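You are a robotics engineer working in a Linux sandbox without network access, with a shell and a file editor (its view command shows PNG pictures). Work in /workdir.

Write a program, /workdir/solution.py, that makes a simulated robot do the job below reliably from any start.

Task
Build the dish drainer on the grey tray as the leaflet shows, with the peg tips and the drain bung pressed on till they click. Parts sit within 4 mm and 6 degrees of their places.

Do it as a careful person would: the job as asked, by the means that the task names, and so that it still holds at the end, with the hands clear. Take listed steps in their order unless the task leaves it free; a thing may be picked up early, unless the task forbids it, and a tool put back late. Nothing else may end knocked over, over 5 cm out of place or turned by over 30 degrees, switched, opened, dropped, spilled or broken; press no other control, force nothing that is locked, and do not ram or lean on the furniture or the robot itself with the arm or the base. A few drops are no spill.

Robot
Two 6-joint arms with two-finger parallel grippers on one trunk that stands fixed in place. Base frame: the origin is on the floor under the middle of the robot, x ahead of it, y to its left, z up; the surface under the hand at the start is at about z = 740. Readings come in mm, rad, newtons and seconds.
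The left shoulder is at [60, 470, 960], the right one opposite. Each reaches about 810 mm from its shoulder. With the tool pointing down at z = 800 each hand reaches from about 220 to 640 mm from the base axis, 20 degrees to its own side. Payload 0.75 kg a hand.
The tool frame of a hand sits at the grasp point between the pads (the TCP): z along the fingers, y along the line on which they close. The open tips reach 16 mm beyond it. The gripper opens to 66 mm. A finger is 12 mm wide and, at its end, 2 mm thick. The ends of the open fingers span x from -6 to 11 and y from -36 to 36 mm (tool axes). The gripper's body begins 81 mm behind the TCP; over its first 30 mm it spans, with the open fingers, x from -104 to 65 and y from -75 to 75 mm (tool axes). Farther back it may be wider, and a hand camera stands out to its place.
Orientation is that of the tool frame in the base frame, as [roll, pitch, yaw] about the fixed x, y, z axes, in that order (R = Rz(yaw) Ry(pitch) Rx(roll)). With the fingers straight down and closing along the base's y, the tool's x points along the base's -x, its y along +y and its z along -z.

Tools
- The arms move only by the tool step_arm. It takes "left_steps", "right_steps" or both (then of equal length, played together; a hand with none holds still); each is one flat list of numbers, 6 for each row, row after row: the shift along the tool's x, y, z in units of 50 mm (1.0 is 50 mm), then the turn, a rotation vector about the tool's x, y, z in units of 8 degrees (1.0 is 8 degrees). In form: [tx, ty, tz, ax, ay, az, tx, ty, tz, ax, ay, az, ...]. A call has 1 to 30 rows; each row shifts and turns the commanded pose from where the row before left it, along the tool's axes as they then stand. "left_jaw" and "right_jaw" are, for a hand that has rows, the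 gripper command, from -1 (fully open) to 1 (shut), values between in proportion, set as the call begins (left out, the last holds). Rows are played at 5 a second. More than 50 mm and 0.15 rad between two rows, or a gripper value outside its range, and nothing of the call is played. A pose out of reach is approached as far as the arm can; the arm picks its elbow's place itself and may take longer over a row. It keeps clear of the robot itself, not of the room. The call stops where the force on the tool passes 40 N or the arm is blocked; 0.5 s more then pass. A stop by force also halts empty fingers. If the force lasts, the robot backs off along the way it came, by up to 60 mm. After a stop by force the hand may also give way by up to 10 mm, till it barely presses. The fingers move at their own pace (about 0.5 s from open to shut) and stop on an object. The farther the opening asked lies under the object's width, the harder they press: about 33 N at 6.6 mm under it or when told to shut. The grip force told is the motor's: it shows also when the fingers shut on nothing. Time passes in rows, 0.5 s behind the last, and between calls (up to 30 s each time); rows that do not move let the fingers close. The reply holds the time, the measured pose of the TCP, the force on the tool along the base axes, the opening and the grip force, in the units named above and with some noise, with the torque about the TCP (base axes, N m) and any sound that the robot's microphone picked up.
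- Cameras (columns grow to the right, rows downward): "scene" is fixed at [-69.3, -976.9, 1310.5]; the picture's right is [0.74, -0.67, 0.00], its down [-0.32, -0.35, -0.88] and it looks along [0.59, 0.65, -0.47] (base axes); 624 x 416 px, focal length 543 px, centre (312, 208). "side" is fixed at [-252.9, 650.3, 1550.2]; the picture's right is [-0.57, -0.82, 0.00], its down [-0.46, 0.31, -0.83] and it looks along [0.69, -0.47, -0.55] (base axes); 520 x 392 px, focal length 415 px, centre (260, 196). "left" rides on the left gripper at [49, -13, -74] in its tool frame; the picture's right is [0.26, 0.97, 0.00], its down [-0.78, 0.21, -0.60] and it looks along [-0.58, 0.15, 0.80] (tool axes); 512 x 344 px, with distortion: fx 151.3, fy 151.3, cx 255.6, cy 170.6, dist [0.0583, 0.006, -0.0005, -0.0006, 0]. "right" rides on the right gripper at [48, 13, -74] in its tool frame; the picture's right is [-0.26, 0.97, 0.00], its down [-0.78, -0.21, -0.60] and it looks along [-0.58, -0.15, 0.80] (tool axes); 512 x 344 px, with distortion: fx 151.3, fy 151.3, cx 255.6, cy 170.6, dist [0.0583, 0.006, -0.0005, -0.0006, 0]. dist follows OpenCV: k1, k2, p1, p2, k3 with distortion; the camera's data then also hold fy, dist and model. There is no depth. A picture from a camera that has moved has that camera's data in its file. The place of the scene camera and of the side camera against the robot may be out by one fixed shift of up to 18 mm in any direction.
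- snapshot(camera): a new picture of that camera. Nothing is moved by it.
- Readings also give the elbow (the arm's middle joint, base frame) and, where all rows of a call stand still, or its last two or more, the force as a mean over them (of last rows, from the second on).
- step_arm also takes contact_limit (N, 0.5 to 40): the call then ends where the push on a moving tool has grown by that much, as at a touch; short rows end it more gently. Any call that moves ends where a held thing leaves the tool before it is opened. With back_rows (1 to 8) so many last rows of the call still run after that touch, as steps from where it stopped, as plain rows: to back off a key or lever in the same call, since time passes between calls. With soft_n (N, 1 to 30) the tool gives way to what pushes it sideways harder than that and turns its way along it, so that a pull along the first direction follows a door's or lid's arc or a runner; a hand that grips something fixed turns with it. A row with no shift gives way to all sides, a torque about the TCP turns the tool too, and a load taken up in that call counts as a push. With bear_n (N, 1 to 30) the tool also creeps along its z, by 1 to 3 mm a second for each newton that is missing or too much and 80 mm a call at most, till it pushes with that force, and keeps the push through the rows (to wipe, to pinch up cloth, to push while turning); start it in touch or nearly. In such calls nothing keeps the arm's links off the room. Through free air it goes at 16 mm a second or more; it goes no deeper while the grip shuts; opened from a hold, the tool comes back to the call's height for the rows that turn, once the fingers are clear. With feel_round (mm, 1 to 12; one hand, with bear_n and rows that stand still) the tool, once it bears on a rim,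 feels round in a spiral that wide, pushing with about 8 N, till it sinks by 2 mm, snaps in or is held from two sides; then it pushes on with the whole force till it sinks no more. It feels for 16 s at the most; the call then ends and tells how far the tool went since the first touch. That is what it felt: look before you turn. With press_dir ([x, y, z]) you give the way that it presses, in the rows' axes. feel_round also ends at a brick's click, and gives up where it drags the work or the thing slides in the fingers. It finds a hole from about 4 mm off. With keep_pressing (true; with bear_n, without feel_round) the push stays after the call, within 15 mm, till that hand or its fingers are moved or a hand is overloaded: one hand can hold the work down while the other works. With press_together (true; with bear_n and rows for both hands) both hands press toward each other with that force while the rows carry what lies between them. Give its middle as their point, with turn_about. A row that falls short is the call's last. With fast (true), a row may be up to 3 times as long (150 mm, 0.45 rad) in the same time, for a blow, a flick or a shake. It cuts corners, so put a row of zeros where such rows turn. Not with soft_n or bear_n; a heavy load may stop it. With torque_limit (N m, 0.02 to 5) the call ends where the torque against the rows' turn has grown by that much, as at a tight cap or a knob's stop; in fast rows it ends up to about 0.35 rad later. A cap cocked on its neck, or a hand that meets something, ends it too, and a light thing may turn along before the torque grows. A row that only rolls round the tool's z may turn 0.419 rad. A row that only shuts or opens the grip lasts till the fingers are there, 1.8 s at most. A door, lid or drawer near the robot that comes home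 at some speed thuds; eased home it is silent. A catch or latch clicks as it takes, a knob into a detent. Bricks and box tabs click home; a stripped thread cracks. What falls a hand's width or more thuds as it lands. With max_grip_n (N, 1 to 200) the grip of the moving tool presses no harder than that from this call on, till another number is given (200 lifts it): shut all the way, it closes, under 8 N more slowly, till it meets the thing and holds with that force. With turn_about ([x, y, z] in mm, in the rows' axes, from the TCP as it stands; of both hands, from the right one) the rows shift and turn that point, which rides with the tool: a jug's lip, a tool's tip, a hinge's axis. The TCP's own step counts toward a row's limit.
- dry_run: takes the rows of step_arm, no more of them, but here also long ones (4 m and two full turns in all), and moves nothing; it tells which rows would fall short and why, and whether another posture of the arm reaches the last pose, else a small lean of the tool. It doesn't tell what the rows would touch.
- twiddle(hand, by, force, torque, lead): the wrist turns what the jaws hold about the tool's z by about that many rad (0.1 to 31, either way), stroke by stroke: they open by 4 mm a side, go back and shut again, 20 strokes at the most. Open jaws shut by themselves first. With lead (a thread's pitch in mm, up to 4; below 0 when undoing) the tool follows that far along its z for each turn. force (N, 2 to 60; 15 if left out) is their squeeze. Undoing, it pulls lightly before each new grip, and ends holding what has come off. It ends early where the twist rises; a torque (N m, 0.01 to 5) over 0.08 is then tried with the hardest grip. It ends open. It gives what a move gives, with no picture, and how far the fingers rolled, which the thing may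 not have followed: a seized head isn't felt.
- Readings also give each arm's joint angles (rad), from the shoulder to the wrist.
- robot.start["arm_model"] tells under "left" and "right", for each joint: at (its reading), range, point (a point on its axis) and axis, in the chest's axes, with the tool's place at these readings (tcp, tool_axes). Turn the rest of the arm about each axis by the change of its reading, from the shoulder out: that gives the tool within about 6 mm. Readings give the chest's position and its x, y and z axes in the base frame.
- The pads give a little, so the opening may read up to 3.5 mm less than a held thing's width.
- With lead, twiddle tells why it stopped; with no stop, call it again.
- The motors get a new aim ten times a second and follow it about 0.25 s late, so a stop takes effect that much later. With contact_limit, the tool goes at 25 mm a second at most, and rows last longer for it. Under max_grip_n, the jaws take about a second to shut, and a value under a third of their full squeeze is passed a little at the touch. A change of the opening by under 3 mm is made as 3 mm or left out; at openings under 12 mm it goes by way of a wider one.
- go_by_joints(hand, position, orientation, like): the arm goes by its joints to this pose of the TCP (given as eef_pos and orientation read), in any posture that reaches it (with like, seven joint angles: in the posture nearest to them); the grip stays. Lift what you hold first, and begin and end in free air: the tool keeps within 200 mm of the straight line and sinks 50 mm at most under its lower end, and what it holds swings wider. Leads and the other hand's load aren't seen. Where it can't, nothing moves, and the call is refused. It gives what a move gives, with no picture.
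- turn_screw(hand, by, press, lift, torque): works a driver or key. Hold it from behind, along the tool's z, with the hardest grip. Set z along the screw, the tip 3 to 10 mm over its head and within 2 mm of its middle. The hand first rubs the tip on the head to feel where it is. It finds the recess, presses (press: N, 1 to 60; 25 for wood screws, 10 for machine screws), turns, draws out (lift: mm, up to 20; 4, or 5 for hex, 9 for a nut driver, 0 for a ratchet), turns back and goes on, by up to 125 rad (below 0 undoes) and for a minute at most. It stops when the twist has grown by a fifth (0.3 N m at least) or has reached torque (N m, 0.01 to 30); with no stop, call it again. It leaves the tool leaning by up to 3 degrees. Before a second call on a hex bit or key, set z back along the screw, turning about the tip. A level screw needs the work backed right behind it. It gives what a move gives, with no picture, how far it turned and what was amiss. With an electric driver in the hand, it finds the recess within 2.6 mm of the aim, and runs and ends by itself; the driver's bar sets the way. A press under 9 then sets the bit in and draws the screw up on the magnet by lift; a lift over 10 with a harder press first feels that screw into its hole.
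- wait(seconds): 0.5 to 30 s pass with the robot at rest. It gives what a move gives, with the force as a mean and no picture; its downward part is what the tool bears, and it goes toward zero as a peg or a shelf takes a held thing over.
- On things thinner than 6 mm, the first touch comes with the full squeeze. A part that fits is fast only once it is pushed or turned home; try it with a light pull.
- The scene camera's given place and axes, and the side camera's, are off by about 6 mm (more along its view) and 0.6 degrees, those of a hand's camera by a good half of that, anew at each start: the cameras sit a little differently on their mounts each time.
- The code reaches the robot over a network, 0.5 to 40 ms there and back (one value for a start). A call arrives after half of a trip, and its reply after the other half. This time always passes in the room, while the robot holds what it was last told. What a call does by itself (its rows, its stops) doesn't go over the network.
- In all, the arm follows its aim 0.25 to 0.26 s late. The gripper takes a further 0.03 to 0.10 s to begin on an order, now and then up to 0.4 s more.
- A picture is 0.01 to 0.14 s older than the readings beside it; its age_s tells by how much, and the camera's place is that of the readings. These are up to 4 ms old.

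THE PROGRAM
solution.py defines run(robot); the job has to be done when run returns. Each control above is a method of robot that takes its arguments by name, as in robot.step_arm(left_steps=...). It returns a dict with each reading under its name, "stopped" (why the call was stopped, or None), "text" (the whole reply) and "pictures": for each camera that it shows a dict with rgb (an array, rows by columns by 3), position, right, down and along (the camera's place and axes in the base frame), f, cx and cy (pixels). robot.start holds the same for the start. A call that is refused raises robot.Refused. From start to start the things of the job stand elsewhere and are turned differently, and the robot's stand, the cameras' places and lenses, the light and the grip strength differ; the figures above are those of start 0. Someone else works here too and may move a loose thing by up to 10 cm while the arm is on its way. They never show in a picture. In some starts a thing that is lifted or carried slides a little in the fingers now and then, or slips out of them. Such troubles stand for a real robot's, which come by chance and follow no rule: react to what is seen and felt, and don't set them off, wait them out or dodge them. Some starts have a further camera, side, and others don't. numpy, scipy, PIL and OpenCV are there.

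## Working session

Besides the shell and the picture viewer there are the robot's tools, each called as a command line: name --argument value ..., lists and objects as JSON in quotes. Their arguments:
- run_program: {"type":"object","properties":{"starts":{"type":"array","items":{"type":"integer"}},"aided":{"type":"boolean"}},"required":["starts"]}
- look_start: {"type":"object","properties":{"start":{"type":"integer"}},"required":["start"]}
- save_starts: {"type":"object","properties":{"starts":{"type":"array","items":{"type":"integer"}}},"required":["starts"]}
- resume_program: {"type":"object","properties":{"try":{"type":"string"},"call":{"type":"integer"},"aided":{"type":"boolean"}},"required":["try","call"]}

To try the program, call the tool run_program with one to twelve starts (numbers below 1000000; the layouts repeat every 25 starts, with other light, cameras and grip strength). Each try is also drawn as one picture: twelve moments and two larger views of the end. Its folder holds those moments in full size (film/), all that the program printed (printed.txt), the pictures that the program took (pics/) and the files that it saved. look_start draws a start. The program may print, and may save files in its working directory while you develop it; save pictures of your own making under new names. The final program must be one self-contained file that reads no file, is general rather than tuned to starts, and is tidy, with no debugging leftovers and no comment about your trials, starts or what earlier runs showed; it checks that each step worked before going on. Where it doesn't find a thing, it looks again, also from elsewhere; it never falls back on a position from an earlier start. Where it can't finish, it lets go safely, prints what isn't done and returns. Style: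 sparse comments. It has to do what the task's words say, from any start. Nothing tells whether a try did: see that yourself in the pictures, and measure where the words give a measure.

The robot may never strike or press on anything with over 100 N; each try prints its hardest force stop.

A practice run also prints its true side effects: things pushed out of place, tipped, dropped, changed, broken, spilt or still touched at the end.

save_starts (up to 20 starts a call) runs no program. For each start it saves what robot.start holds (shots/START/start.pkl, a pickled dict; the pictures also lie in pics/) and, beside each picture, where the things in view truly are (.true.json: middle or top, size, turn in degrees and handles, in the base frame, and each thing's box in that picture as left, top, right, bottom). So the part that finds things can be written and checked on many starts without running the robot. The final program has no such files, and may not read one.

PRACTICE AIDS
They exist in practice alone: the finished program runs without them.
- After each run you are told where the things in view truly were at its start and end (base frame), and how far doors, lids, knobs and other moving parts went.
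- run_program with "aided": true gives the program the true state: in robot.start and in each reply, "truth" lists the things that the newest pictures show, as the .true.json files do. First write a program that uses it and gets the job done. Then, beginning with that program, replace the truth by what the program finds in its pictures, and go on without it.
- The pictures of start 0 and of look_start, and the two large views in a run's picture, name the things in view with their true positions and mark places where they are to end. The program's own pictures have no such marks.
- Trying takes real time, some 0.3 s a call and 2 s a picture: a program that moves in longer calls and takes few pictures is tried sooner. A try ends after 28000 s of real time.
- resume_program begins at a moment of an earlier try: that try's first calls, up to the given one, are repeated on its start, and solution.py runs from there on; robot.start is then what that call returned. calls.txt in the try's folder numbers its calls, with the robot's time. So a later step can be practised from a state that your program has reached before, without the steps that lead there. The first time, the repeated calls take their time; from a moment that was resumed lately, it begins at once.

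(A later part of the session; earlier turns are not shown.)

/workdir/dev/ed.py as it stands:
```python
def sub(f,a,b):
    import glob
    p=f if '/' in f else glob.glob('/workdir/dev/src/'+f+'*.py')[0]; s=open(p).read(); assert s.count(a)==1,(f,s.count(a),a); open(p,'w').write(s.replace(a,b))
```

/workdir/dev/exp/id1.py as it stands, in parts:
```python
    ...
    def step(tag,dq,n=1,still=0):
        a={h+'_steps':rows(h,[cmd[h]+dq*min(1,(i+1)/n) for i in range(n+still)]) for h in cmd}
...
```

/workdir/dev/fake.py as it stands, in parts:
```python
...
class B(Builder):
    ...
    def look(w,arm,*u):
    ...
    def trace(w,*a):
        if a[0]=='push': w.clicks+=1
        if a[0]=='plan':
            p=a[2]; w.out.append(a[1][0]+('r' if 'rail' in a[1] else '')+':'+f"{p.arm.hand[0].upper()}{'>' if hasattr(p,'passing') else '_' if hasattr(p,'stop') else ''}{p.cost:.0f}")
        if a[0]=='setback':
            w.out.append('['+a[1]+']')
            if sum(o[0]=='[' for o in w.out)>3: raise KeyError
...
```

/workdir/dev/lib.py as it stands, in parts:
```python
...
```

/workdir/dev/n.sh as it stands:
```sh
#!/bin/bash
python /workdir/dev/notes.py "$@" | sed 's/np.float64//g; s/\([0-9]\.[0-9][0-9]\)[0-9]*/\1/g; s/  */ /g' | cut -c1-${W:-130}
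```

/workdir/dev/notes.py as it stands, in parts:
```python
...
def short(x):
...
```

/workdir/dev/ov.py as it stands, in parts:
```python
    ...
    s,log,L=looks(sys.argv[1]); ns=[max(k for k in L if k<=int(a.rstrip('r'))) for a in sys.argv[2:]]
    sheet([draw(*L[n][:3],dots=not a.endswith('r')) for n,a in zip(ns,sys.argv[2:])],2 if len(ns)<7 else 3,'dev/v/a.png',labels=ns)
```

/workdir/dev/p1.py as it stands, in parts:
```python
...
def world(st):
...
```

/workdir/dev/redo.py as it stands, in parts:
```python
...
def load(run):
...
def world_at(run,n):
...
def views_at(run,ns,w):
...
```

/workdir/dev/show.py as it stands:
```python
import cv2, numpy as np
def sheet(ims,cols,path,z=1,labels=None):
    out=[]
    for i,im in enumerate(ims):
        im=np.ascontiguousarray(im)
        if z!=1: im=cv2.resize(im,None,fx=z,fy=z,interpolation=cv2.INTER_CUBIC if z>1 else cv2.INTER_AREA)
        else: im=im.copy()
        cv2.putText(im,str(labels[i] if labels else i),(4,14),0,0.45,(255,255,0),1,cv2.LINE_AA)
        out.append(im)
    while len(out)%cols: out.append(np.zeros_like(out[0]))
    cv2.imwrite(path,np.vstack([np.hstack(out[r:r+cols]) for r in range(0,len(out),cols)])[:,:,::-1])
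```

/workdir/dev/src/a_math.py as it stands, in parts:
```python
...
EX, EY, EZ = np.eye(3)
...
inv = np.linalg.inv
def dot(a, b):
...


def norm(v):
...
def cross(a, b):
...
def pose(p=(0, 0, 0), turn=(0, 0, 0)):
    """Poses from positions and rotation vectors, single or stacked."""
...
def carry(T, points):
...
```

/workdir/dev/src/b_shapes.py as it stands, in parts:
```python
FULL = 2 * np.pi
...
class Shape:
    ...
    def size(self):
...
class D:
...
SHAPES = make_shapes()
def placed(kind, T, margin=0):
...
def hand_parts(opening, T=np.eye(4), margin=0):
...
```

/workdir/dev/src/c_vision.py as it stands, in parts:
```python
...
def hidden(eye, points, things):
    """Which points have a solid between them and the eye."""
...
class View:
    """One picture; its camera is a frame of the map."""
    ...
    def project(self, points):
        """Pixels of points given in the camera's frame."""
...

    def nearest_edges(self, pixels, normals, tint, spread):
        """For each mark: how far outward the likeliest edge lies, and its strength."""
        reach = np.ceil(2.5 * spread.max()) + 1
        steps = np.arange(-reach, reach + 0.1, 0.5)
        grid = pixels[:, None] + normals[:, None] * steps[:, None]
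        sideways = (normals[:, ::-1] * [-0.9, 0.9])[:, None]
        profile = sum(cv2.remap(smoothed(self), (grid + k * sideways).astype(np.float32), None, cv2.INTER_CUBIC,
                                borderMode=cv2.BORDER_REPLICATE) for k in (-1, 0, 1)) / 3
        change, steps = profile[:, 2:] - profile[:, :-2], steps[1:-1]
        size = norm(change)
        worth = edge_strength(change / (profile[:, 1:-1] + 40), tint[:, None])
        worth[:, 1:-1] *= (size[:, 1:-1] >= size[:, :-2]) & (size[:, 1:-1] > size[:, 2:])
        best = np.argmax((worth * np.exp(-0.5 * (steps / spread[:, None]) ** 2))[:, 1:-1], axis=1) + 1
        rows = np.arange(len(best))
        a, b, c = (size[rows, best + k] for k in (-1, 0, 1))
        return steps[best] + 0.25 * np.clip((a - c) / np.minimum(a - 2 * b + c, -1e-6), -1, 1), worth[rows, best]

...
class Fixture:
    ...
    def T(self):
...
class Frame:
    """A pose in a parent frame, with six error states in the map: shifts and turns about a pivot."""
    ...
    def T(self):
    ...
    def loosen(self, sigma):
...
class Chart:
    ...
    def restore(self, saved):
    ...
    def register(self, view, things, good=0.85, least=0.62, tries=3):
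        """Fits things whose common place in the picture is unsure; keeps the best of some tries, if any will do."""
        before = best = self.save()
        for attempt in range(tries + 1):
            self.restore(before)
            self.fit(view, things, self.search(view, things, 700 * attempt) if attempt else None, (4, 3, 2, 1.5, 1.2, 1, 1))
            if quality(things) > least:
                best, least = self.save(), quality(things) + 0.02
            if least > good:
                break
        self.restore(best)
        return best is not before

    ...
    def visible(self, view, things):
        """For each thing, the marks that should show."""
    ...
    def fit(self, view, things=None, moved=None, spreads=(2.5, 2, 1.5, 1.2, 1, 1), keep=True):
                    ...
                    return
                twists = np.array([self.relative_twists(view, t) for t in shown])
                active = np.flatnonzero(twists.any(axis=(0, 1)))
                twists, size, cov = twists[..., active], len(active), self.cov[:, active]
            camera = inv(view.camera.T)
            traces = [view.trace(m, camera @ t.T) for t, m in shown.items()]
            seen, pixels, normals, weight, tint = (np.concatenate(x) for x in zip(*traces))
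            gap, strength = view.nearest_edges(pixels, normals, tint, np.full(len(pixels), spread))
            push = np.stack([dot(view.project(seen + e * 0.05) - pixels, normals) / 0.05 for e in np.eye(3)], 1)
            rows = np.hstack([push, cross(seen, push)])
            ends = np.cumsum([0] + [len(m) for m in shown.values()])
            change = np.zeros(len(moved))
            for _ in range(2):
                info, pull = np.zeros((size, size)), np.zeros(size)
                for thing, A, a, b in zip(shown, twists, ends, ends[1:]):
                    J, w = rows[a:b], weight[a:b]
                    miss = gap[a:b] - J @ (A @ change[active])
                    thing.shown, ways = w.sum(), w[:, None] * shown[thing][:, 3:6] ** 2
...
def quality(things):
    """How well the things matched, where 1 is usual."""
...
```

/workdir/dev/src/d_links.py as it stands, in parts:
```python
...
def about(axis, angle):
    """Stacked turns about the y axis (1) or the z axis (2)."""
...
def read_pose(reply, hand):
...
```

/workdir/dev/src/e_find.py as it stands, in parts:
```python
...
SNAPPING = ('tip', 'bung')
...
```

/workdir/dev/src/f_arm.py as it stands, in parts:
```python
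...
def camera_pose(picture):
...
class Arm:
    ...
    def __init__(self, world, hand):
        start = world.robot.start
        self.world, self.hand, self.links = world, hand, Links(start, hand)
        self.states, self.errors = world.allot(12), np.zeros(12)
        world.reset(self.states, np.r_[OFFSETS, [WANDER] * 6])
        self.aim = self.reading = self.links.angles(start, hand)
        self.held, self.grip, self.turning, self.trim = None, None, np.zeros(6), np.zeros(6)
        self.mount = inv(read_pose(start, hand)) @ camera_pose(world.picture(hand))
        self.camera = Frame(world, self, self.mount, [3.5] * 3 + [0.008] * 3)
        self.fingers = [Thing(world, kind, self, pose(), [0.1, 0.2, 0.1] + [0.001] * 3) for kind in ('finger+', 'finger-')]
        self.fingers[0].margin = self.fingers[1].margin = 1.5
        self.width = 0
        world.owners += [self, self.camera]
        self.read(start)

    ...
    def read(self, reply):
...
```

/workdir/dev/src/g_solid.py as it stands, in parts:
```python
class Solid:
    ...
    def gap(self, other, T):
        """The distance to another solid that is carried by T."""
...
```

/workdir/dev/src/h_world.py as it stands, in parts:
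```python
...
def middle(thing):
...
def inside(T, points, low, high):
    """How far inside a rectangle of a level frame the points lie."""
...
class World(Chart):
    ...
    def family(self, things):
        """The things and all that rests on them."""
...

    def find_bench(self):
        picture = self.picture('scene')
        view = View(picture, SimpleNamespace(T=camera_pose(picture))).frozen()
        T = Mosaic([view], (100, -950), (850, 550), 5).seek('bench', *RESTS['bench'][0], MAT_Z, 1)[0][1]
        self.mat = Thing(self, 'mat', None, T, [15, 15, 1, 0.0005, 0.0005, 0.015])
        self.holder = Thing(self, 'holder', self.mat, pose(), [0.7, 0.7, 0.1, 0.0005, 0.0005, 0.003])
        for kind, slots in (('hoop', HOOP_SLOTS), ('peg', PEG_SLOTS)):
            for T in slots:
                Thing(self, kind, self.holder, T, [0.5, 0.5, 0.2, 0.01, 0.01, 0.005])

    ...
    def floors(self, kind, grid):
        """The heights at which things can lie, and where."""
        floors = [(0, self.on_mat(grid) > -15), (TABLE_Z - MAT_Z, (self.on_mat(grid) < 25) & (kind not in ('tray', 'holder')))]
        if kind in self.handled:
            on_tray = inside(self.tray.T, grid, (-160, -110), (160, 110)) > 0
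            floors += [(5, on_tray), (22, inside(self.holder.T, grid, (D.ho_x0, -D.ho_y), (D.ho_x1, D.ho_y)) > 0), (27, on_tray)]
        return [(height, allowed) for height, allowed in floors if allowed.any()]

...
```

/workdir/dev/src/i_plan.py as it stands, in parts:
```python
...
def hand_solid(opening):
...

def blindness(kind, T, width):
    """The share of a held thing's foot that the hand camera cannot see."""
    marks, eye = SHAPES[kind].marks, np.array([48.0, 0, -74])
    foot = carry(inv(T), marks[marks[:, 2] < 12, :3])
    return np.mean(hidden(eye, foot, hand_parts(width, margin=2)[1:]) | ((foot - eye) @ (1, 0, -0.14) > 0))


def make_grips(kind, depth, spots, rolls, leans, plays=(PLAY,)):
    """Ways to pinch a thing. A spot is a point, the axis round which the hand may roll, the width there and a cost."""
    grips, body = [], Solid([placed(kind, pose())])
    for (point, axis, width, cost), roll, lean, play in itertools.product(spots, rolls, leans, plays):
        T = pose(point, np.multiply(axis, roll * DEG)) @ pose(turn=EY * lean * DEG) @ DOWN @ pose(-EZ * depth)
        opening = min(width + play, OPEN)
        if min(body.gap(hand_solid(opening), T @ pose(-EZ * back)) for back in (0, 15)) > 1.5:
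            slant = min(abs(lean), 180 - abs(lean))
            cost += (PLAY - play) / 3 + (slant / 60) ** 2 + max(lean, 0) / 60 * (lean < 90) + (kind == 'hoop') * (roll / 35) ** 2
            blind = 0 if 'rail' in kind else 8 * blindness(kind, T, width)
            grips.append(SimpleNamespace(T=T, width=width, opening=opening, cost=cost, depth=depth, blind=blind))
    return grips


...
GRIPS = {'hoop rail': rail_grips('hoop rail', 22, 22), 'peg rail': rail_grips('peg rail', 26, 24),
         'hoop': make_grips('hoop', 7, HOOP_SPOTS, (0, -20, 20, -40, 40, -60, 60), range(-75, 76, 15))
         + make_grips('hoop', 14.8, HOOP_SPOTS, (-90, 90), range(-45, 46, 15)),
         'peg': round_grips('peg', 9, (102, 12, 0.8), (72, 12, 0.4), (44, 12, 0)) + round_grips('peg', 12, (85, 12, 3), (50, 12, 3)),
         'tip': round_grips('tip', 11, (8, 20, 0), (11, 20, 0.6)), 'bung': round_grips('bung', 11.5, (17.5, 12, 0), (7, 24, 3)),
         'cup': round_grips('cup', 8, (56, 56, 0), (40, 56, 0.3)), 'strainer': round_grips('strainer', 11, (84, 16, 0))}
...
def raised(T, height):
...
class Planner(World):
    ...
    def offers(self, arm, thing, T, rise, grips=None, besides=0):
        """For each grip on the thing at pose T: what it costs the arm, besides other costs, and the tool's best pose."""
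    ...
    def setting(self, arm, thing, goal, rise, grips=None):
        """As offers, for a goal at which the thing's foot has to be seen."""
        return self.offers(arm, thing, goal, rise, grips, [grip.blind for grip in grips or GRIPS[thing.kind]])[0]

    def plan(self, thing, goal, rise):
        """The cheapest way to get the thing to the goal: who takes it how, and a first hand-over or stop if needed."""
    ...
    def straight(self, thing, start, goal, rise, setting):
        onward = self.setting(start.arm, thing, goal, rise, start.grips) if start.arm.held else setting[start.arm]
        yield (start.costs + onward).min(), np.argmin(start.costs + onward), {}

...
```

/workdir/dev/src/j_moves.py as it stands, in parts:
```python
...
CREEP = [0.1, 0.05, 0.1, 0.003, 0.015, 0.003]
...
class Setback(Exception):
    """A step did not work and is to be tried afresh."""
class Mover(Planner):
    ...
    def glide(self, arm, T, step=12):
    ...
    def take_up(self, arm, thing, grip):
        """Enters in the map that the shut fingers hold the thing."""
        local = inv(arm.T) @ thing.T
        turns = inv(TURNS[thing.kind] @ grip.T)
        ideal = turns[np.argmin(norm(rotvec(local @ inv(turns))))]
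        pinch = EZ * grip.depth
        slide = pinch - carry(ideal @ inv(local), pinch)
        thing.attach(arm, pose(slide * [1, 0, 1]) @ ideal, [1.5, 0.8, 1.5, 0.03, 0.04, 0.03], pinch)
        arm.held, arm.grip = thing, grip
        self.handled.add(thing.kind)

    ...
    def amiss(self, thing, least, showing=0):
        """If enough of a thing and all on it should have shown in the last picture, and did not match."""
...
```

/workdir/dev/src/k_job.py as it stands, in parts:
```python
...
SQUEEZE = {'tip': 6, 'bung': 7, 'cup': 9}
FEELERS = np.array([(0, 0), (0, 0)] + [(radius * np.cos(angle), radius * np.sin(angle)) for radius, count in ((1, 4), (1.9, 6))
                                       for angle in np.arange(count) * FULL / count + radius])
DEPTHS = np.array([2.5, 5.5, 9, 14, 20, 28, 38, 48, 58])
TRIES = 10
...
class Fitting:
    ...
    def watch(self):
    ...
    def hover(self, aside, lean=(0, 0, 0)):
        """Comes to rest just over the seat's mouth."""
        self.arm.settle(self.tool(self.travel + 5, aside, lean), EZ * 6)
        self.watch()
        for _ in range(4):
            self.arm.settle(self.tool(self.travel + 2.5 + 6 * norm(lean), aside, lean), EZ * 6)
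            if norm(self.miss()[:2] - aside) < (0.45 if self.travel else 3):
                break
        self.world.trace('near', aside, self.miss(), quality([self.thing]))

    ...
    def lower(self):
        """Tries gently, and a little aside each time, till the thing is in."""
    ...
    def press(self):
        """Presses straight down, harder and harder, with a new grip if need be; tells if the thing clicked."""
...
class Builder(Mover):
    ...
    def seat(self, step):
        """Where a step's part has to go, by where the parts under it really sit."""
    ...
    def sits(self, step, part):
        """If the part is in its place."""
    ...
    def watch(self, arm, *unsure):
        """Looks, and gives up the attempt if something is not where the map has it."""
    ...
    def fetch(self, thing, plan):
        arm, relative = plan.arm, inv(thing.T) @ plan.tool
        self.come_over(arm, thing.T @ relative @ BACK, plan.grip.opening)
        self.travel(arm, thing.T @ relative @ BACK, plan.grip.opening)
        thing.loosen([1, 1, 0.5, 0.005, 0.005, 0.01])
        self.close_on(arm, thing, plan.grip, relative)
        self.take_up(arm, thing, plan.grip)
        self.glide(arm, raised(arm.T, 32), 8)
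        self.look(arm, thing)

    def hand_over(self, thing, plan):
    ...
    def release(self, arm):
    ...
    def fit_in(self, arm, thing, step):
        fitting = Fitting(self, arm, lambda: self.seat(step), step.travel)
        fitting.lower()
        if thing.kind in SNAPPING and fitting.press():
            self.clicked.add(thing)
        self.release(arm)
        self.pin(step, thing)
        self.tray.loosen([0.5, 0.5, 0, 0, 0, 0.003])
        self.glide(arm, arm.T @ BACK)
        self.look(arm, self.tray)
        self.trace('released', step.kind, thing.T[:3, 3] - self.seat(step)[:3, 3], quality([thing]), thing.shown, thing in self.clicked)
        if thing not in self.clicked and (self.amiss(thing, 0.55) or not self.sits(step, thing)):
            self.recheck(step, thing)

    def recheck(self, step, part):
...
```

```bash
cd /workdir/dev; cat > /tmp/e1.py <<'E'
from ed import sub
import re
s=open('src/i_plan.py').read()
a=s.index('def blindness'); b=s.index('def make_grips')
s=s[:a]+'''def blindness(arm, kind, grip):
    """How far out, in mm, the foot of a thing that is held so may still be after a look."""
    marks, mount, pinch = SHAPES[kind].marks, arm.camera.local, EZ * grip.depth
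    back = inv(grip.T @ mount)
    seen, pixels, normals, weight, _ = arm.lens.trace(marks, back)
    weight *= ~hidden(0 * EZ, seen, hand_parts(grip.width, inv(mount), 2)[1:] + [placed(kind, back, -0.3)])
    push = arm.lens.pushes(seen, pixels, normals) @ mount[:3, :3].T
    rows = np.hstack([push, cross(carry(mount, seen) - pinch, push)])
    rows -= weight @ rows / (weight.sum() + 3)
    cov = inv(np.diag(1 / np.square([2, 0.5, 2, 0.04, 0.06, 0.04])) + rows.T * weight @ rows / 1.6 ** 2)
    feet = carry(inv(grip.T), marks[marks[:, 2] < 1, :3][::4]) - pinch
    moves = [grip.T[:2, :3] @ np.hstack([np.eye(3), cross(np.eye(3), foot).T]) for foot in feet]
    return np.sqrt(max(np.trace(move @ cov @ move.T) for move in moves))


def clumsiness(arm, kind, grip):
    """The cost of a grip for fitting a thing: its foot has to be seen, and a push must not turn it in the fingers."""
    if 'rail' in kind:
        return 0
    lever = norm(carry(grip.T, EZ * grip.depth)[:2])
    return min(12 * max(blindness(arm, kind, grip) - (0.8 if kind == 'hoop' else 1.25), 0) ** 2, 30) + (lever / 22) ** 2


@functools.lru_cache(None)
def usual_clumsiness(arm, kind):
    return [clumsiness(arm, kind, grip) for grip in GRIPS[kind]]


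'''+s[b:]
open('src/i_plan.py','w').write(s)
sub('i_','''        if min(body.gap(hand_solid(opening), T @ pose(-EZ * back)) for back in (0, 15)) > 1.5:
''','''        if min(body.gap(hand_solid(opening), T @ pose(-EZ * back)) for back in (0, 15)) > 1.5 and body.gap(hand_solid(width), T) > -1:
''')
sub('i_','''            blind = 0 if 'rail' in kind else 8 * blindness(kind, T, width)
            grips.append(SimpleNamespace(T=T, width=width, opening=opening, cost=cost, depth=depth, blind=blind))''','''            grips.append(SimpleNamespace(T=T, width=width, opening=opening, cost=cost, depth=depth))''')
sub('i_','''        """As offers, for a goal at which the thing's foot has to be seen."""
        return self.offers(arm, thing, goal, rise, grips, [grip.blind for grip in grips or GRIPS[thing.kind]])[0]''','''        """As offers, for a goal into which the thing has to be fitted."""
        besides = [clumsiness(arm, thing.kind, grip) for grip in grips] if grips else usual_clumsiness(arm, thing.kind)
        return self.offers(arm, thing, goal, rise, grips, besides)[0]''')
sub('i_','''        onward = self.setting(start.arm, thing, goal, rise, start.grips) if start.arm.held else setting[start.arm]
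''','''        arm = start.arm
        onward = self.setting(arm, thing, goal, rise, start.grips) + 12 * arm.misses if arm.held else setting[arm]
''')
sub('c_','''            push = np.stack([dot(view.project(seen + e * 0.05) - pixels, normals) / 0.05 for e in np.eye(3)], 1)
''','''            push = view.pushes(seen, pixels, normals)
''')
sub('c_','''    def nearest_edges(''','''    def pushes(self, seen, pixels, normals):
        """How far outward the marks move in the picture for a shift along each of the camera's axes."""
        return np.stack([dot(self.project(seen + axis * 0.05) - pixels, normals) / 0.05 for axis in np.eye(3)], 1)

    def nearest_edges(''')
sub('f_','''        self.held, self.grip, self.turning, self.trim = None, None, np.zeros(6), np.zeros(6)
        self.mount = inv(read_pose(start, hand)) @ camera_pose(world.picture(hand))
        self.camera = Frame(world, self, self.mount, [3.5] * 3 + [0.008] * 3)
''','''        self.held, self.grip, self.misses, self.turning, self.trim = None, None, 0, np.zeros(6), np.zeros(6)
        picture = world.picture(hand)
        self.mount = inv(read_pose(start, hand)) @ camera_pose(picture)
        self.camera = Frame(world, self, self.mount, [3.5] * 3 + [0.008] * 3)
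        self.lens = View(picture, self.camera)
''')
sub('j_','arm.held, arm.grip = thing, grip','arm.held, arm.grip, arm.misses = thing, grip, 0')
sub('j_','''        self.restore(before)
        thing.loosen(sigma)
        if not self.register(view, things, 1.15, max(plain + 0.05, 0.66), 1 + (plain < 0.8)):''','''        if plain > 0.9 and thing.parent not in self.arms:
            return
        self.restore(before)
        thing.loosen(sigma)
        if not self.register(view, things, 1.15, max(plain + 0.07, 0.66), 1 + (plain < 0.8)):''')
sub('k_','''FEELERS = np.array([(0, 0), (0, 0)] + [(radius * np.cos(angle), radius * np.sin(angle)) for radius, count in ((1, 4), (1.9, 6))
                                       for angle in np.arange(count) * FULL / count + radius])
''','''FEELERS = np.array([(0, 0), (0, 0)] + [(np.cos(k * FULL / 6), np.sin(k * FULL / 6)) for k in (0, 3, 1, 4, 5, 2)])
''')
sub('k_','''        self.watch()
        for number, aside in enumerate(FEELERS[:12 if travel else 2]):''','''        self.watch()
        bearing = np.arctan2(*(self.arm.camera.T - self.thing.T)[1::-1, 3]) + 0.5 * self.arm.misses
        asides = (1.6 + 1.1 * (self.arm.misses % 2)) * FEELERS[:None if travel else 2] @ about(2, bearing)[:2, :2].T
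        self.arm.misses += 1
        for number, aside in enumerate(asides):''')
sub('k_','''        fitting.lower()
        if thing.kind in SNAPPING and fitting.press():
            self.clicked.add(thing)
''','''        fitting.lower()
        if thing.kind not in SNAPPING:
            before = quality([thing])
            thing.loosen(CREEP)
            self.look(arm, self.tray, thing)
            self.trace('seated', step.kind, thing.T[:3, 3] - self.seat(step)[:3, 3], before, quality([thing]), self.sits(step, thing))
            if self.amiss(thing, 0.55 * before) or not self.sits(step, thing):
                self.glide(arm, raised(arm.T, step.travel + 12), 5)
                raise Setback(f'the {thing.kind} gave way in the fingers')
        elif fitting.press():
            self.clicked.add(thing)
''')
sub('k_','''        self.take_up(arm, thing, plan.grip)
        self.glide(arm, raised(arm.T, 32), 8)
        self.look(arm, thing)
''','''        T, under = arm.T, self.family([self.tray]) * self.over_tray(middle(thing))
        self.take_up(arm, thing, plan.grip)
        self.glide(arm, raised(T, 32), 8)
        self.look(arm, thing)
        if any(t.lost for t in under):
            self.glide(arm, T, 5)
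            self.release(arm)
            raise Setback(f'the {thing.kind} is caught')
''')
sub('h_','''    def find_bench(self):''','''    def over_tray(self, points):
        return inside(self.tray.T, points, (-D.rim_x, -D.rim_y), (D.rim_x, D.rim_y)) > 0

    def find_bench(self):''')
sub('h_','''            on_tray = inside(self.tray.T, grid, (-160, -110), (160, 110)) > 0
''','''            on_tray = self.over_tray(grid)
''')
sub('k_','self.family([self.tray]) * self.over_tray(middle(thing))','self.family([self.tray]) if self.over_tray(middle(thing)) else []')
E
PYTHONPATH=. python /tmp/e1.py; cat > /tmp/t.py <<'E'
import sys; sys.path.insert(0,'/workdir/dev')
from lib import *
print({k:len(v) for k,v in GRIPS.items()})
for g in GRIPS['bung']: print(f"z{carry(g.T,EZ*g.depth)[2]:.0f} o{g.opening} lean{np.degrees(np.arctan2(-g.T[0,2],-g.T[2,2])):.0f} c{g.cost:.1f}",end='; ')
E
python /tmp/t.py
sed -i "s/p=a\[2\]; w.out.append(/p=a[2]; g=p.grip; w.out.append(('' if a[1]!='hoop' or hasattr(p,'passing') else f'<{blindness(p.arm,a[1],g):.1f}|{carry(g.T,EZ*g.depth)[0]:.0f}>')+/" fake.py
(python fake.py 0 1 2 3 4 5 > /tmp/f0.txt 2>&1 &  python fake.py 10 12 17 18 21 23 > /tmp/f1.txt 2>&1; wait); cat /tmp/f0.txt /tmp/f1.txt
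```

```text
{'hoop rail': 368, 'peg rail': 352, 'hoop': 421, 'peg': 114, 'tip': 96, 'bung': 52, 'cup': 48, 'strainer': 19}
z18 o25.0 lean-0 c0.0; z18 o18.5 lean-0 c2.2; z18 o25.0 lean15 c0.3; z18 o18.5 lean15 c2.5; z7 o37.0 lean-165 c3.1; z7 o30.5 lean-165 c5.2; z7 o37.0 lean-150 c3.2; z7 o30.5 lean-150 c5.4; z7 o37.0 lean-135 c3.6; z7 o30.5 lean-135 c5.7; z7 o37.0 lean-120 c4.0; z7 o30.5 lean-120 c6.2; z7 o37.0 lean-105 c4.6; z7 o30.5 lean-105 c6.7; z7 o37.0 lean-90 c5.2; z7 o30.5 lean-90 c7.4; z7 o37.0 lean-75 c4.6; z7 o30.5 lean-75 c6.7; z7 o37.0 lean-60 c4.0; z7 o30.5 lean-60 c6.2; z7 o37.0 lean-45 c3.6; z7 o30.5 lean-45 c5.7; z7 o37.0 lean-30 c3.2; z7 o30.5 lean-30 c5.4; z7 o37.0 lean-15 c3.1; z7 o30.5 lean-15 c5.2; z7 o37.0 lean-0 c3.0; z7 o30.5 lean-0 c5.2; z7 o37.0 lean15 c3.3; z7 o30.5 lean15 c5.5; z7 o37.0 lean30 c3.8; z7 o30.5 lean30 c5.9; z7 o37.0 lean45 c4.3; z7 o30.5 lean45 c6.5; z7 o37.0 lean60 c5.0; z7 o30.5 lean60 c7.2; z7 o37.0 lean75 c5.8; z7 o30.5 lean75 c8.0; z7 o37.0 lean90 c5.2; z7 o30.5 lean90 c7.4; z7 o37.0 lean105 c4.6; z7 o30.5 lean105 c6.7; z7 o37.0 lean120 c4.0; z7 o30.5 lean120 c6.2; z7 o37.0 lean135 c3.6; z7 o30.5 lean135 c5.7; z7 o37.0 lean150 c3.2; z7 o30.5 lean150 c5.4; z7 o37.0 lean165 c3.1; z7 o30.5 lean165 c5.2; z7 o37.0 lean180 c3.0; z7 o30.5 lean180 c5.2; 0 hr:R0 hr:R0 pr:R0 <1.0|0>h:R3 <1.0|0>h:R4 <1.0|0>h:R5 h:L>8 <1.0|18>h:R2 h:L>8 <1.0|18>h:R2 h:L>8 <1.0|-0>h:R2 p:R0 p:R1 p:R3 t:R1 t:R2 t:R4 b:R0 c:R1 s:R0 pending 0 calls 429 rows 1806 34s
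1 hr:R0 hr:R0 pr:R1 <0.8|18>h:R6 h:L>8 <1.0|18>h:R2 h:L>8 <1.0|18>h:R2 h:L>8 <0.6|18>h:R4 h:L>8 <0.6|18>h:R4 h:L>8 <0.6|18>h:R4 p:R1 p:R3 p:L2 t:R4 t:L8 t:L3 b:R2 c:R0 s:R0 pending 0 calls 461 rows 2155 36s
2 hr:R0 hr:R0 pr:R0 <1.0|0>h:R3 <0.9|0>h:R4 <0.9|0>h:R5 h:L>8 <1.0|18>h:R2 h:L>8 <1.0|18>h:R2 h:L>8 <0.9|-0>h:R2 p:R0 p:R1 p:R3 t:R1 t:R2 t:R5 b:R0 c:R0 s:R0 pending 0 calls 433 rows 1864 34s
3 hr:R0 hr:R0 pr:R0 <1.0|0>h:R3 <0.9|0>h:R4 <0.9|0>h:R5 h:L>8 <1.0|18>h:R2 h:L>8 <1.0|18>h:R2 h:L>8 <0.9|-0>h:R2 p:R0 p:R1 p:R3 t:R1 t:R2 t:R4 b:R0 c:R0 s:R0 pending 0 calls 431 rows 1831 32s
4 hr:R0 hr:R0 pr:R1 <0.9|0>h:R5 <0.9|0>h:R7 h:L>8 <1.0|18>h:R2 h:L>8 <1.0|18>h:R2 h:L>8 <1.0|18>h:R2 h:L>9 <1.0|18>h:R2 p:R1 p:R2 p:R4 t:R3 t:L_5 t:L_7 t:R1 t:R3 b:R0 c:R0 s:R0 pending 0 calls 483 rows 2174 42s
5 hr:R0 hr:R0 pr:R0 <1.0|0>h:R3 <0.9|0>h:R4 <0.9|0>h:R5 h:L>8 <1.0|18>h:R2 h:L>8 <1.0|18>h:R3 h:L>9 <0.9|18>h:R3 p:R0 p:R1 p:R3 t:R2 t:R2 t:R4 b:R0 c:R0 s:R0 pending 0 calls 432 rows 1823 31s
10 hr:R0 hr:R>10 hr:L>4 hr:R1 pr:R0 <1.0|0>h:R3 <0.9|0>h:R4 <0.9|0>h:R5 h:L>8 <1.0|18>h:R2 h:L>8 <1.0|18>h:R2 h:L>8 <0.9|-0>h:R2 p:R0 p:R1 p:R3 t:R1 t:R2 t:R4 b:R0 c:R1 s:R0 pending 0 calls 453 rows 2045 36s
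12 hr:R0 hr:R0 pr:R0 <1.0|0>h:R2 <1.0|0>h:R2 <1.0|0>h:R3 <0.9|0>h:R4 <0.9|0>h:R6 h:L>8 <0.9|18>h:R3 p:R0 p:R1 p:R1 t:R0 t:R1 t:R4 b:R1 c:R0 s:R1 pending 0 calls 414 rows 1646 30s
17 hr:R0 hr:R0 pr:R0 <1.0|0>h:R4 <0.9|0>h:R4 <0.9|0>h:R6 h:L>8 <1.0|18>h:R2 h:L>8 <1.0|18>h:R3 h:L>8 <0.9|-0>h:R2 p:R0 p:R1 p:R3 t:R_17 t:R2 t:R4 t:R7 b:R0 c:R2 s:R0 pending 0 calls 453 rows 1981 35s
18 hr:R0 hr:R0 pr:R0 <1.0|0>h:R3 <0.9|0>h:R4 <0.9|0>h:R5 h:L>8 <1.0|18>h:R3 h:L>9 <0.9|18>h:R3 h:L>8 <0.9|18>h:R3 p:R0 p:R1 p:R3 t:R2 t:R5 t:R4 b:R1 c:R0 s:R0 pending 0 calls 436 rows 1938 33s
21 hr:R1 hr:R6 pr:R2 <1.0|0>h:L3 <1.0|0>h:L3 <1.2|-18>h:L7 h:L>8 <1.0|18>h:R2 h:L>8 <1.0|18>h:R2 h:L>9 <1.0|18>h:R2 p:R2 p:R4 p:L>6 p:R2 t:R4 t:R5 t:L_7 t:R3 b:R1 c:R0 s:R0 pending 0 calls 466 rows 2096 36s
23 hr:R2 hr:R3 pr:R0 h:L>8 <1.0|18>h:R2 h:L>8 <1.0|18>h:R2 h:L>8 <1.0|18>h:R2 h:L>8 <1.0|18>h:R2 h:L>8 <0.8|-0>h:R1 h:L>8 <0.8|0>h:R1 p:L2 p:L>6 p:R2 p:L>6 p:R2 t:R2 t:L_7 t:L_9 t:R2 t:R4 b:R6 c:R2 s:R1 pending 0 calls 533 rows 2723 42s
```

```bash
cd /workdir; python - <<'E'
import sys; sys.path.insert(0,'dev')
from ed import sub
sub('i_',"(0.8 if kind == 'hoop' else 1.25)","(0.65 if kind == 'hoop' else 1.25)")
E
cat dev/rp.py; for r in 60 62; do dev/n.sh runs/012_start$r 0 330 find setback plan surveyed | head -60; echo; done
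```

```text
"""Replay(run,limit): serves the logged replies in order."""
from ov import *
class End(BaseException): pass
class Refused(Exception): pass
class Replay:
    Refused=Refused
    def __init__(s,run,limit=1e9):
        s.start,log=loadlog(run); s.calls=[l for l in log if l[0] in('call','refused')]; s.n=0; s.limit=limit; s.run=run
    def __getattr__(s,name):
        def f(**k):
            if s.n>=min(s.limit,len(s.calls)) or s.calls[s.n][2]!=name: raise End(s.n)
            l=s.calls[s.n]; s.n+=1
            if l[0]=='refused': raise Refused(l[4])
            r=dict(l[4])
            if r.get('pictures'): r['pictures']={n:decode(p) for n,p in r['pictures'].items()}
            return r
        return f
if __name__=='__main__':
    import cProfile,pstats,resource
    r=Replay(sys.argv[1],int(sys.argv[2])); w=Builder(r); pr=cProfile.Profile(); pr.enable()
    w.trace=lambda *a: a[0] in('surveyed','released') and print(a[0],r.n,round(time.process_time()),resource.getrusage(0).ru_maxrss//1000,'MB')
    try: w.build()
    except End as e: print('end',e)
    pr.disable(); print(resource.getrusage(0).ru_maxrss//1000,'MB',time.process_time())
    import io; b=io.StringIO(); pstats.Stats(pr,stream=b).sort_stats('cumtime').print_stats(42); print('\n'.join(l.replace('/workdir/dev/src/','')[:110] for l in b.getvalue().split('\n')[6:] if l))
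39 find tray 15 0.87 T[479.8,-264.9,751.1]z[-0.0,-0.0,1.0] 16
39 find cup 16 0.81 T[646.6,-665.0,746.8]z[-0.01,0.01,1.0] 16
43 find cup 16 0.84 T[645.0,-665.0,747.7]z[-0.0,0.0,1.0] 2
43 find strainer 17 0.92 T[414.8,-660.8,750.9]z[0.0,0.0,1.0] 16
43 find peg rail 18 0.86 T[481.8,-583.6,750.4]z[0.0,0.0,1.0] 16
43 find hoop rail 19 0.92 T[506.9,-533.8,750.4]z[0.0,0.0,1.0] 16
43 find hoop rail 20 0.47 T[288.1,-280.3,752.3]z[-1.0,0.05,0.0] 16
47 find hoop rail 20 0.45 T[287.9,-280.8,752.4]z[-1.0,0.05,0.0] 2
47 find hoop rail 20 0.47 T[287.9,-280.4,752.4]z[-1.0,0.05,0.01] 20
51 find hoop rail 20 0.45 T[287.9,-280.8,752.6]z[-1.0,0.05,0.01] 2
51 find hoop rail 20 0.45 T[287.8,-280.9,752.8]z[-1.0,0.05,0.01] 22
55 find hoop rail 20 0.47 T[287.8,-281.0,752.9]z[-1.0,0.05,0.01] 2
55 find tip 21 0.94 T[314.4,-33.9,752.4]z[-0.01,0.05,1.0] 16
59 find tip 21 0.89 T[315.6,-71.7,754.4]z[-0.03,0.01,1.0] 2
59 find tip 22 0.94 T[314.4,-33.8,752.4]z[-0.01,0.05,1.0] 16
63 find tip 22 0.87 T[314.1,-32.9,753.7]z[-0.02,-0.02,1.0] 2
63 find tip 23 0.81 T[295.6,18.2,742.6]z[-0.0,0.03,1.0] 16
68 find tip 23 0.78 T[295.0,18.7,741.0]z[0.0,0.0,1.0] 2
68 find bung 24 0.77 T[307.6,-598.8,747.5]z[-0.06,0.29,0.96] 16
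72 find bung 24 0.74 T[307.0,-599.3,747.3]z[0.01,0.24,0.97] 2
79 find hoop rail 20 0.39 T[286.9,-280.8,753.0]z[-1.0,0.05,0.01] 3
83 find hoop rail 20 0.46 T[286.9,-280.8,753.1]z[-1.0,0.05,0.01] 2
83 find hoop rail 20 0.44 T[286.9,-280.7,753.3]z[-1.0,0.05,0.01] 5
87 find hoop rail 20 0.48 T[286.9,-280.7,753.4]z[-1.0,0.05,0.01] 2
87 find hoop rail 20 0.48 T[286.9,-280.8,753.5]z[-1.0,0.05,0.01] 7
91 find hoop rail 20 0.45 T[286.9,-280.7,753.6]z[-1.0,0.05,0.01] 2
126 find hoop rail 20 0.48 T[286.8,-280.8,753.3]z[-1.0,0.05,0.01] 25
130 find hoop rail 20 0.47 T[286.6,-280.6,753.4]z[-1.0,0.05,0.01] 2
130 find hoop rail 20 0.49 T[286.6,-280.6,753.5]z[-1.0,0.05,0.01] 27
134 find hoop rail 20 0.45 T[286.7,-280.2,753.5]z[-1.0,0.05,0.01] 2
134 find hoop rail 20 0.49 T[286.6,-280.4,753.6]z[-1.0,0.05,0.01] 29
138 find hoop rail 20 0.47 T[286.7,-281.0,753.7]z[-1.0,0.05,0.01] 2
138 surveyed
144 find bung 24 0.78 T[304.3,-597.1,761.2]z[0.34,-0.06,-0.94] 3
148 find bung 24 0.74 T[304.5,-596.8,761.0]z[0.34,-0.06,-0.94] 2
148 plan hoop rail {..}
246 setback no hoop rail can be brought there
254 find hoop rail 20 0.38 T[286.3,-280.8,753.8]z[-1.0,0.05,0.01] 3
258 find hoop rail 20 0.45 T[286.4,-280.8,753.9]z[-1.0,0.05,0.01] 2
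258 find hoop rail 20 0.44 T[286.3,-281.2,754.1]z[-1.0,0.05,0.01] 5
262 find hoop rail 20 0.48 T[286.3,-281.6,754.1]z[-1.0,0.05,0.01] 2
262 find hoop rail 20 0.47 T[286.3,-282.0,754.3]z[-1.0,0.05,0.01] 7
266 find hoop rail 20 0.48 T[286.3,-281.3,754.4]z[-1.0,0.05,0.01] 2
300 find hoop rail 20 0.49 T[286.2,-281.7,754.2]z[-1.0,0.05,0.01] 25
304 find hoop rail 20 0.49 T[466.7,-245.5,778.4]z[-0.16,0.04,0.99] 2
304 find hoop rail 20 0.42 T[286.7,-280.5,751.7]z[-1.0,0.05,0.0] 27
308 find hoop rail 20 0.48 T[286.7,-280.5,751.8]z[-1.0,0.05,0.0] 2
308 find hoop rail 20 0.51 T[286.7,-280.5,751.9]z[-1.0,0.05,0.01] 29
312 find hoop rail 20 0.48 T[286.7,-280.8,752.0]z[-1.0,0.05,0.01] 2
312 setback no hoop rail can be brought there
320 find hoop rail 20 0.43 T[466.2,-240.8,777.6]z[-0.0,0.0,1.0] 3
324 find hoop rail 20 0.41 T[475.2,-239.7,788.6]z[1.0,0.02,-0.0] 2
324 find hoop rail 20 0.38 T[286.6,-281.3,751.5]z[-1.0,0.05,0.0] 5
328 find hoop rail 20 0.50 T[286.7,-280.8,751.6]z[-1.0,0.05,0.0] 2
328 find hoop rail 20 0.46 T[286.6,-280.7,751.8]z[-1.0,0.05,0.01] 7

39 find tray 15 0.81 T[416.8,-265.8,751.0]z[-0.0,-0.0,1.0] 15
43 find tray 15 0.68 T[416.3,-266.4,751.1]z[0.0,-0.0,1.0] 2
43 find cup 16 0.81 T[518.1,-661.2,752.7]z[-0.02,0.03,1.0] 15
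47 find cup 16 0.98 T[517.0,-660.9,752.6]z[-0.01,0.01,1.0] 2
47 find strainer 17 0.89 T[268.6,-355.3,751.8]z[0.0,0.01,1.0] 15
47 find peg rail 18 0.87 T[416.9,-584.7,751.3]z[-0.0,0.0,1.0] 15
47 find hoop rail 19 0.75 T[416.3,-470.9,751.6]z[0.0,0.0,1.0] 15
51 find hoop rail 19 0.62 T[416.4,-527.0,751.5]z[0.0,0.0,1.0] 2
51 find hoop rail 19 0.64 T[416.3,-526.9,752.2]z[0.01,0.02,1.0] 19
55 find hoop rail 19 0.66 T[416.2,-526.9,752.5]z[0.01,0.01,1.0] 2
55 find hoop rail 20 0.75 T[416.2,-471.1,751.7]z[-0.0,0.0,1.0] 15
59 find hoop rail 20 0.60 T[415.9,-470.7,752.2]z[0.0,0.0,1.0] 2
59 find hoop rail 20 0.67 T[415.9,-470.7,751.9]z[-0.0,0.0,1.0] 23
63 find hoop rail 20 0.61 T[415.9,-470.4,752.3]z[0.0,0.0,1.0] 2
63 find hoop rail 20 0.66 T[415.9,-470.7,752.7]z[0.0,0.01,1.0] 25
67 find hoop rail 20 0.49 T[415.9,-470.4,752.7]z[0.0,0.01,1.0] 2
67 find tip 21 0.93 T[321.4,57.7,751.8]z[-0.0,-0.0,1.0] 15
71 find tip 21 0.90 T[321.2,57.1,751.6]z[0.0,0.0,1.0] 2
71 find tip 22 0.90 T[263.3,-67.9,751.8]z[-0.0,-0.0,1.0] 15
76 find tip 22 0.92 T[263.0,-67.1,754.0]z[-0.02,0.0,1.0] 2
76 find tip 23 0.89 T[288.2,132.6,751.8]z[0.0,-0.0,1.0] 15
81 find tip 23 0.96 T[287.7,132.0,752.4]z[-0.02,0.02,1.0] 2
81 find bung 24 0.77 T[341.6,-650.8,764.8]z[0.72,-0.52,-0.46] 15
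85 find bung 24 0.99 T[346.1,-655.7,753.5]z[0.05,-0.02,1.0] 2
91 find hoop rail 20 0.55 T[415.4,-470.4,753.0]z[0.0,0.01,1.0] 3
95 find hoop rail 20 0.56 T[415.6,-470.3,753.1]z[0.01,0.01,1.0] 2
95 find hoop rail 20 0.57 T[415.5,-470.3,753.0]z[0.0,0.01,1.0] 5
99 find hoop rail 20 0.58 T[415.6,-470.1,753.1]z[0.01,0.0,1.0] 2
99 find hoop rail 20 0.60 T[415.5,-470.3,753.1]z[0.0,0.0,1.0] 7
103 find hoop rail 20 0.50 T[415.6,-470.1,753.1]z[0.01,0.0,1.0] 2
136 find hoop rail 20 0.61 T[415.7,-470.2,753.1]z[0.01,0.0,1.0] 25
140 find hoop rail 20 0.56 T[415.7,-470.3,753.1]z[0.01,0.0,1.0] 2
140 find hoop rail 20 0.60 T[415.7,-470.2,753.1]z[0.01,0.0,1.0] 27
144 find hoop rail 20 0.66 T[415.7,-470.4,753.1]z[0.01,0.0,1.0] 2
144 find hoop rail 20 0.64 T[415.7,-470.3,753.1]z[0.01,0.0,1.0] 29
148 find hoop rail 20 0.58 T[415.8,-470.2,753.1]z[0.01,0.0,1.0] 2
148 surveyed
148 plan hoop rail {..}
150 setback the hoop rail is not where it was
158 find hoop rail 19 0.65 T[415.7,-470.3,751.9]z[-0.0,-0.0,1.0] 3
162 find hoop rail 19 0.69 T[415.8,-526.8,751.8]z[0.0,0.0,1.0] 2
162 plan hoop rail {..}
164 setback the hoop rail is not where it was
172 find hoop rail 19 0.73 T[415.7,-470.2,751.9]z[-0.0,-0.0,1.0] 3
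176 find hoop rail 19 0.73 T[415.7,-526.8,751.7]z[0.0,0.0,1.0] 2
176 plan hoop rail {..}
178 setback the hoop rail is not where it was
186 find hoop rail 19 0.64 T[415.9,-470.2,751.7]z[-0.0,-0.0,1.0] 3
190 find hoop rail 19 0.69 T[415.8,-526.7,751.7]z[0.0,0.0,1.0] 2
190 plan hoop rail {..}
192 setback the hoop rail is not where it was
200 find hoop rail 19 0.66 T[415.5,-470.3,751.8]z[-0.0,-0.0,1.0] 3
204 find hoop rail 19 0.80 T[415.7,-526.9,751.6]z[0.0,0.0,1.0] 2
204 plan hoop rail {..}
206 setback the hoop rail is not where it was
214 find hoop rail 19 0.64 T[415.8,-470.2,751.6]z[-0.0,-0.0,1.0] 3
218 find hoop rail 19 0.70 T[415.7,-526.7,751.6]z[0.0,0.0,1.0] 2
218 plan hoop rail {..}
272 setback no hoop rail can be brought there
280 find hoop rail 20 0.64 T[419.2,-236.6,781.8]z[1.0,0.01,0.0] 3
```

```bash
cd /workdir; cat dev/ov.py; cat > dev/m1.py <<'E'
"""Per-mark strength of a thing in a logged look: python dev/m1.py 012_60:45:20 ..."""
import sys; sys.path.insert(0,'/workdir/dev')
from redo import *
def marks_picture(w,v,t,z=3,size=(760,420)):
    m=w.visible(v,[t])[t]; seen,pix,nor,wt,tint=v.trace(m,inv(v.camera.T)@t.T)
    gap,st=v.nearest_edges(pix,nor,tint,np.ones(len(pix))); sc=st*np.exp(-(gap/.9)**2)
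    im=cv2.resize(v.rgb,None,fx=z,fy=z,interpolation=cv2.INTER_CUBIC)
    for p,s_,ww in zip(pix,sc,wt):
        if ww>0: cv2.circle(im,tuple(int(k) for k in np.rint(((p+.5)*z-.5)*8)),14,(255,0,0) if s_<.25 else (0,0,255) if s_<.55 else (0,200,0),-1,cv2.LINE_AA,3)
    c=np.clip((pix[wt>0].min(0)+pix[wt>0].max(0))/2*z,np.array(size)/2,v.size*z-np.array(size)/2).astype(int)
    return im[c[1]-size[1]//2:c[1]+size[1]//2,c[0]-size[0]//2:c[0]+size[0]//2]
if __name__=='__main__':
    ims=[];lab=[]
    for a in sys.argv[1:]:
        r,n,i=a.split(':'); run='runs/'+r.replace('_','_start'); L=load(run)[2]; n=max(k for k in L if k<=int(n)); w=world_at(run,n); v=views_at(run,[n],w)[0]; t=w.things[int(i)]; t.lost=False
        t.loosen([2,2,1,.02,.02,.02]); w.register(v,[t],1.2,0.1); ims.append(marks_picture(w,v,t)); lab.append(f'{a} q{quality([t]):.2f} {t.shown:.0f}')
    sheet(ims,2,'dev/v/a.png',labels=lab)
E
python dev/m1.py 012_60:47:20 012_60:45:20 012_60:79:20 012_62:65:20 012_62:67:20 012_62:150:19
```

```text
import sys; sys.path.insert(0,'/workdir/dev')
from lib import *
def loadlog(run):
    s,log=pickle.load(open(run+'/log.pkl','rb')); F=[f for f in sorted(glob.glob(run+'/pics/*.png'),key=lambda f:int(os.path.basename(f).split('_')[0])) if '/000_' not in f]
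    for l in log:
        for p in (l[4].get('pictures') or {}).values() if l[0]=='call' else ():
            if isinstance(p['rgb'],int): p['rgb']=F[p['rgb']]
    return s,log
def looks(run):
    s,log=loadlog(run); pic=None; out={}
    for l in log:
        if l[0]=='call' and l[4].get('pictures'): pic=list(l[4]['pictures'].values())[0]
        if l[0]=='note' and l[2]=='look': out[l[1]]=(pic,l[3],l[4],l[5])
    return s,log,out
def decode(pic): return {**pic,'rgb':cv2.imread(pic['rgb'])[...,::-1].copy() if isinstance(pic['rgb'],str) else cv2.imdecode(pic['rgb'],1)}
def draw(pic,hand,st,z=2,crop=(80,0,440,220),dots=True):
    c=Chart(); v=View(decode(pic),SimpleNamespace(T=st['arms'][hand]['camera']))
    for k,T,m,sh in st['things']:
        t=Thing(c,k,None,T,[1]*6); t.margin=1.5 if 'finger' in k else -.3
    im=cv2.resize(v.rgb,None,fx=z,fy=z,interpolation=cv2.INTER_CUBIC)
    if dots:
      for t,m in c.visible(v,c.things).items():
        _,u,n,w,_=v.trace(m,inv(v.camera.T)@t.T)
        for p in u[w>0]: cv2.circle(im,tuple(int(k) for k in np.rint(((p+.5)*z-.5)*8)),4+z,(255,0,255),-1,cv2.LINE_AA,3)
    return im[crop[1]*z:crop[3]*z,crop[0]*z:crop[2]*z]
if __name__=='__main__':
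    s,log,L=looks(sys.argv[1]); ns=[max(k for k in L if k<=int(a.rstrip('r'))) for a in sys.argv[2:]]
    sheet([draw(*L[n][:3],dots=not a.endswith('r')) for n,a in zip(ns,sys.argv[2:])],2 if len(ns)<7 else 3,'dev/v/a.png',labels=ns)
```

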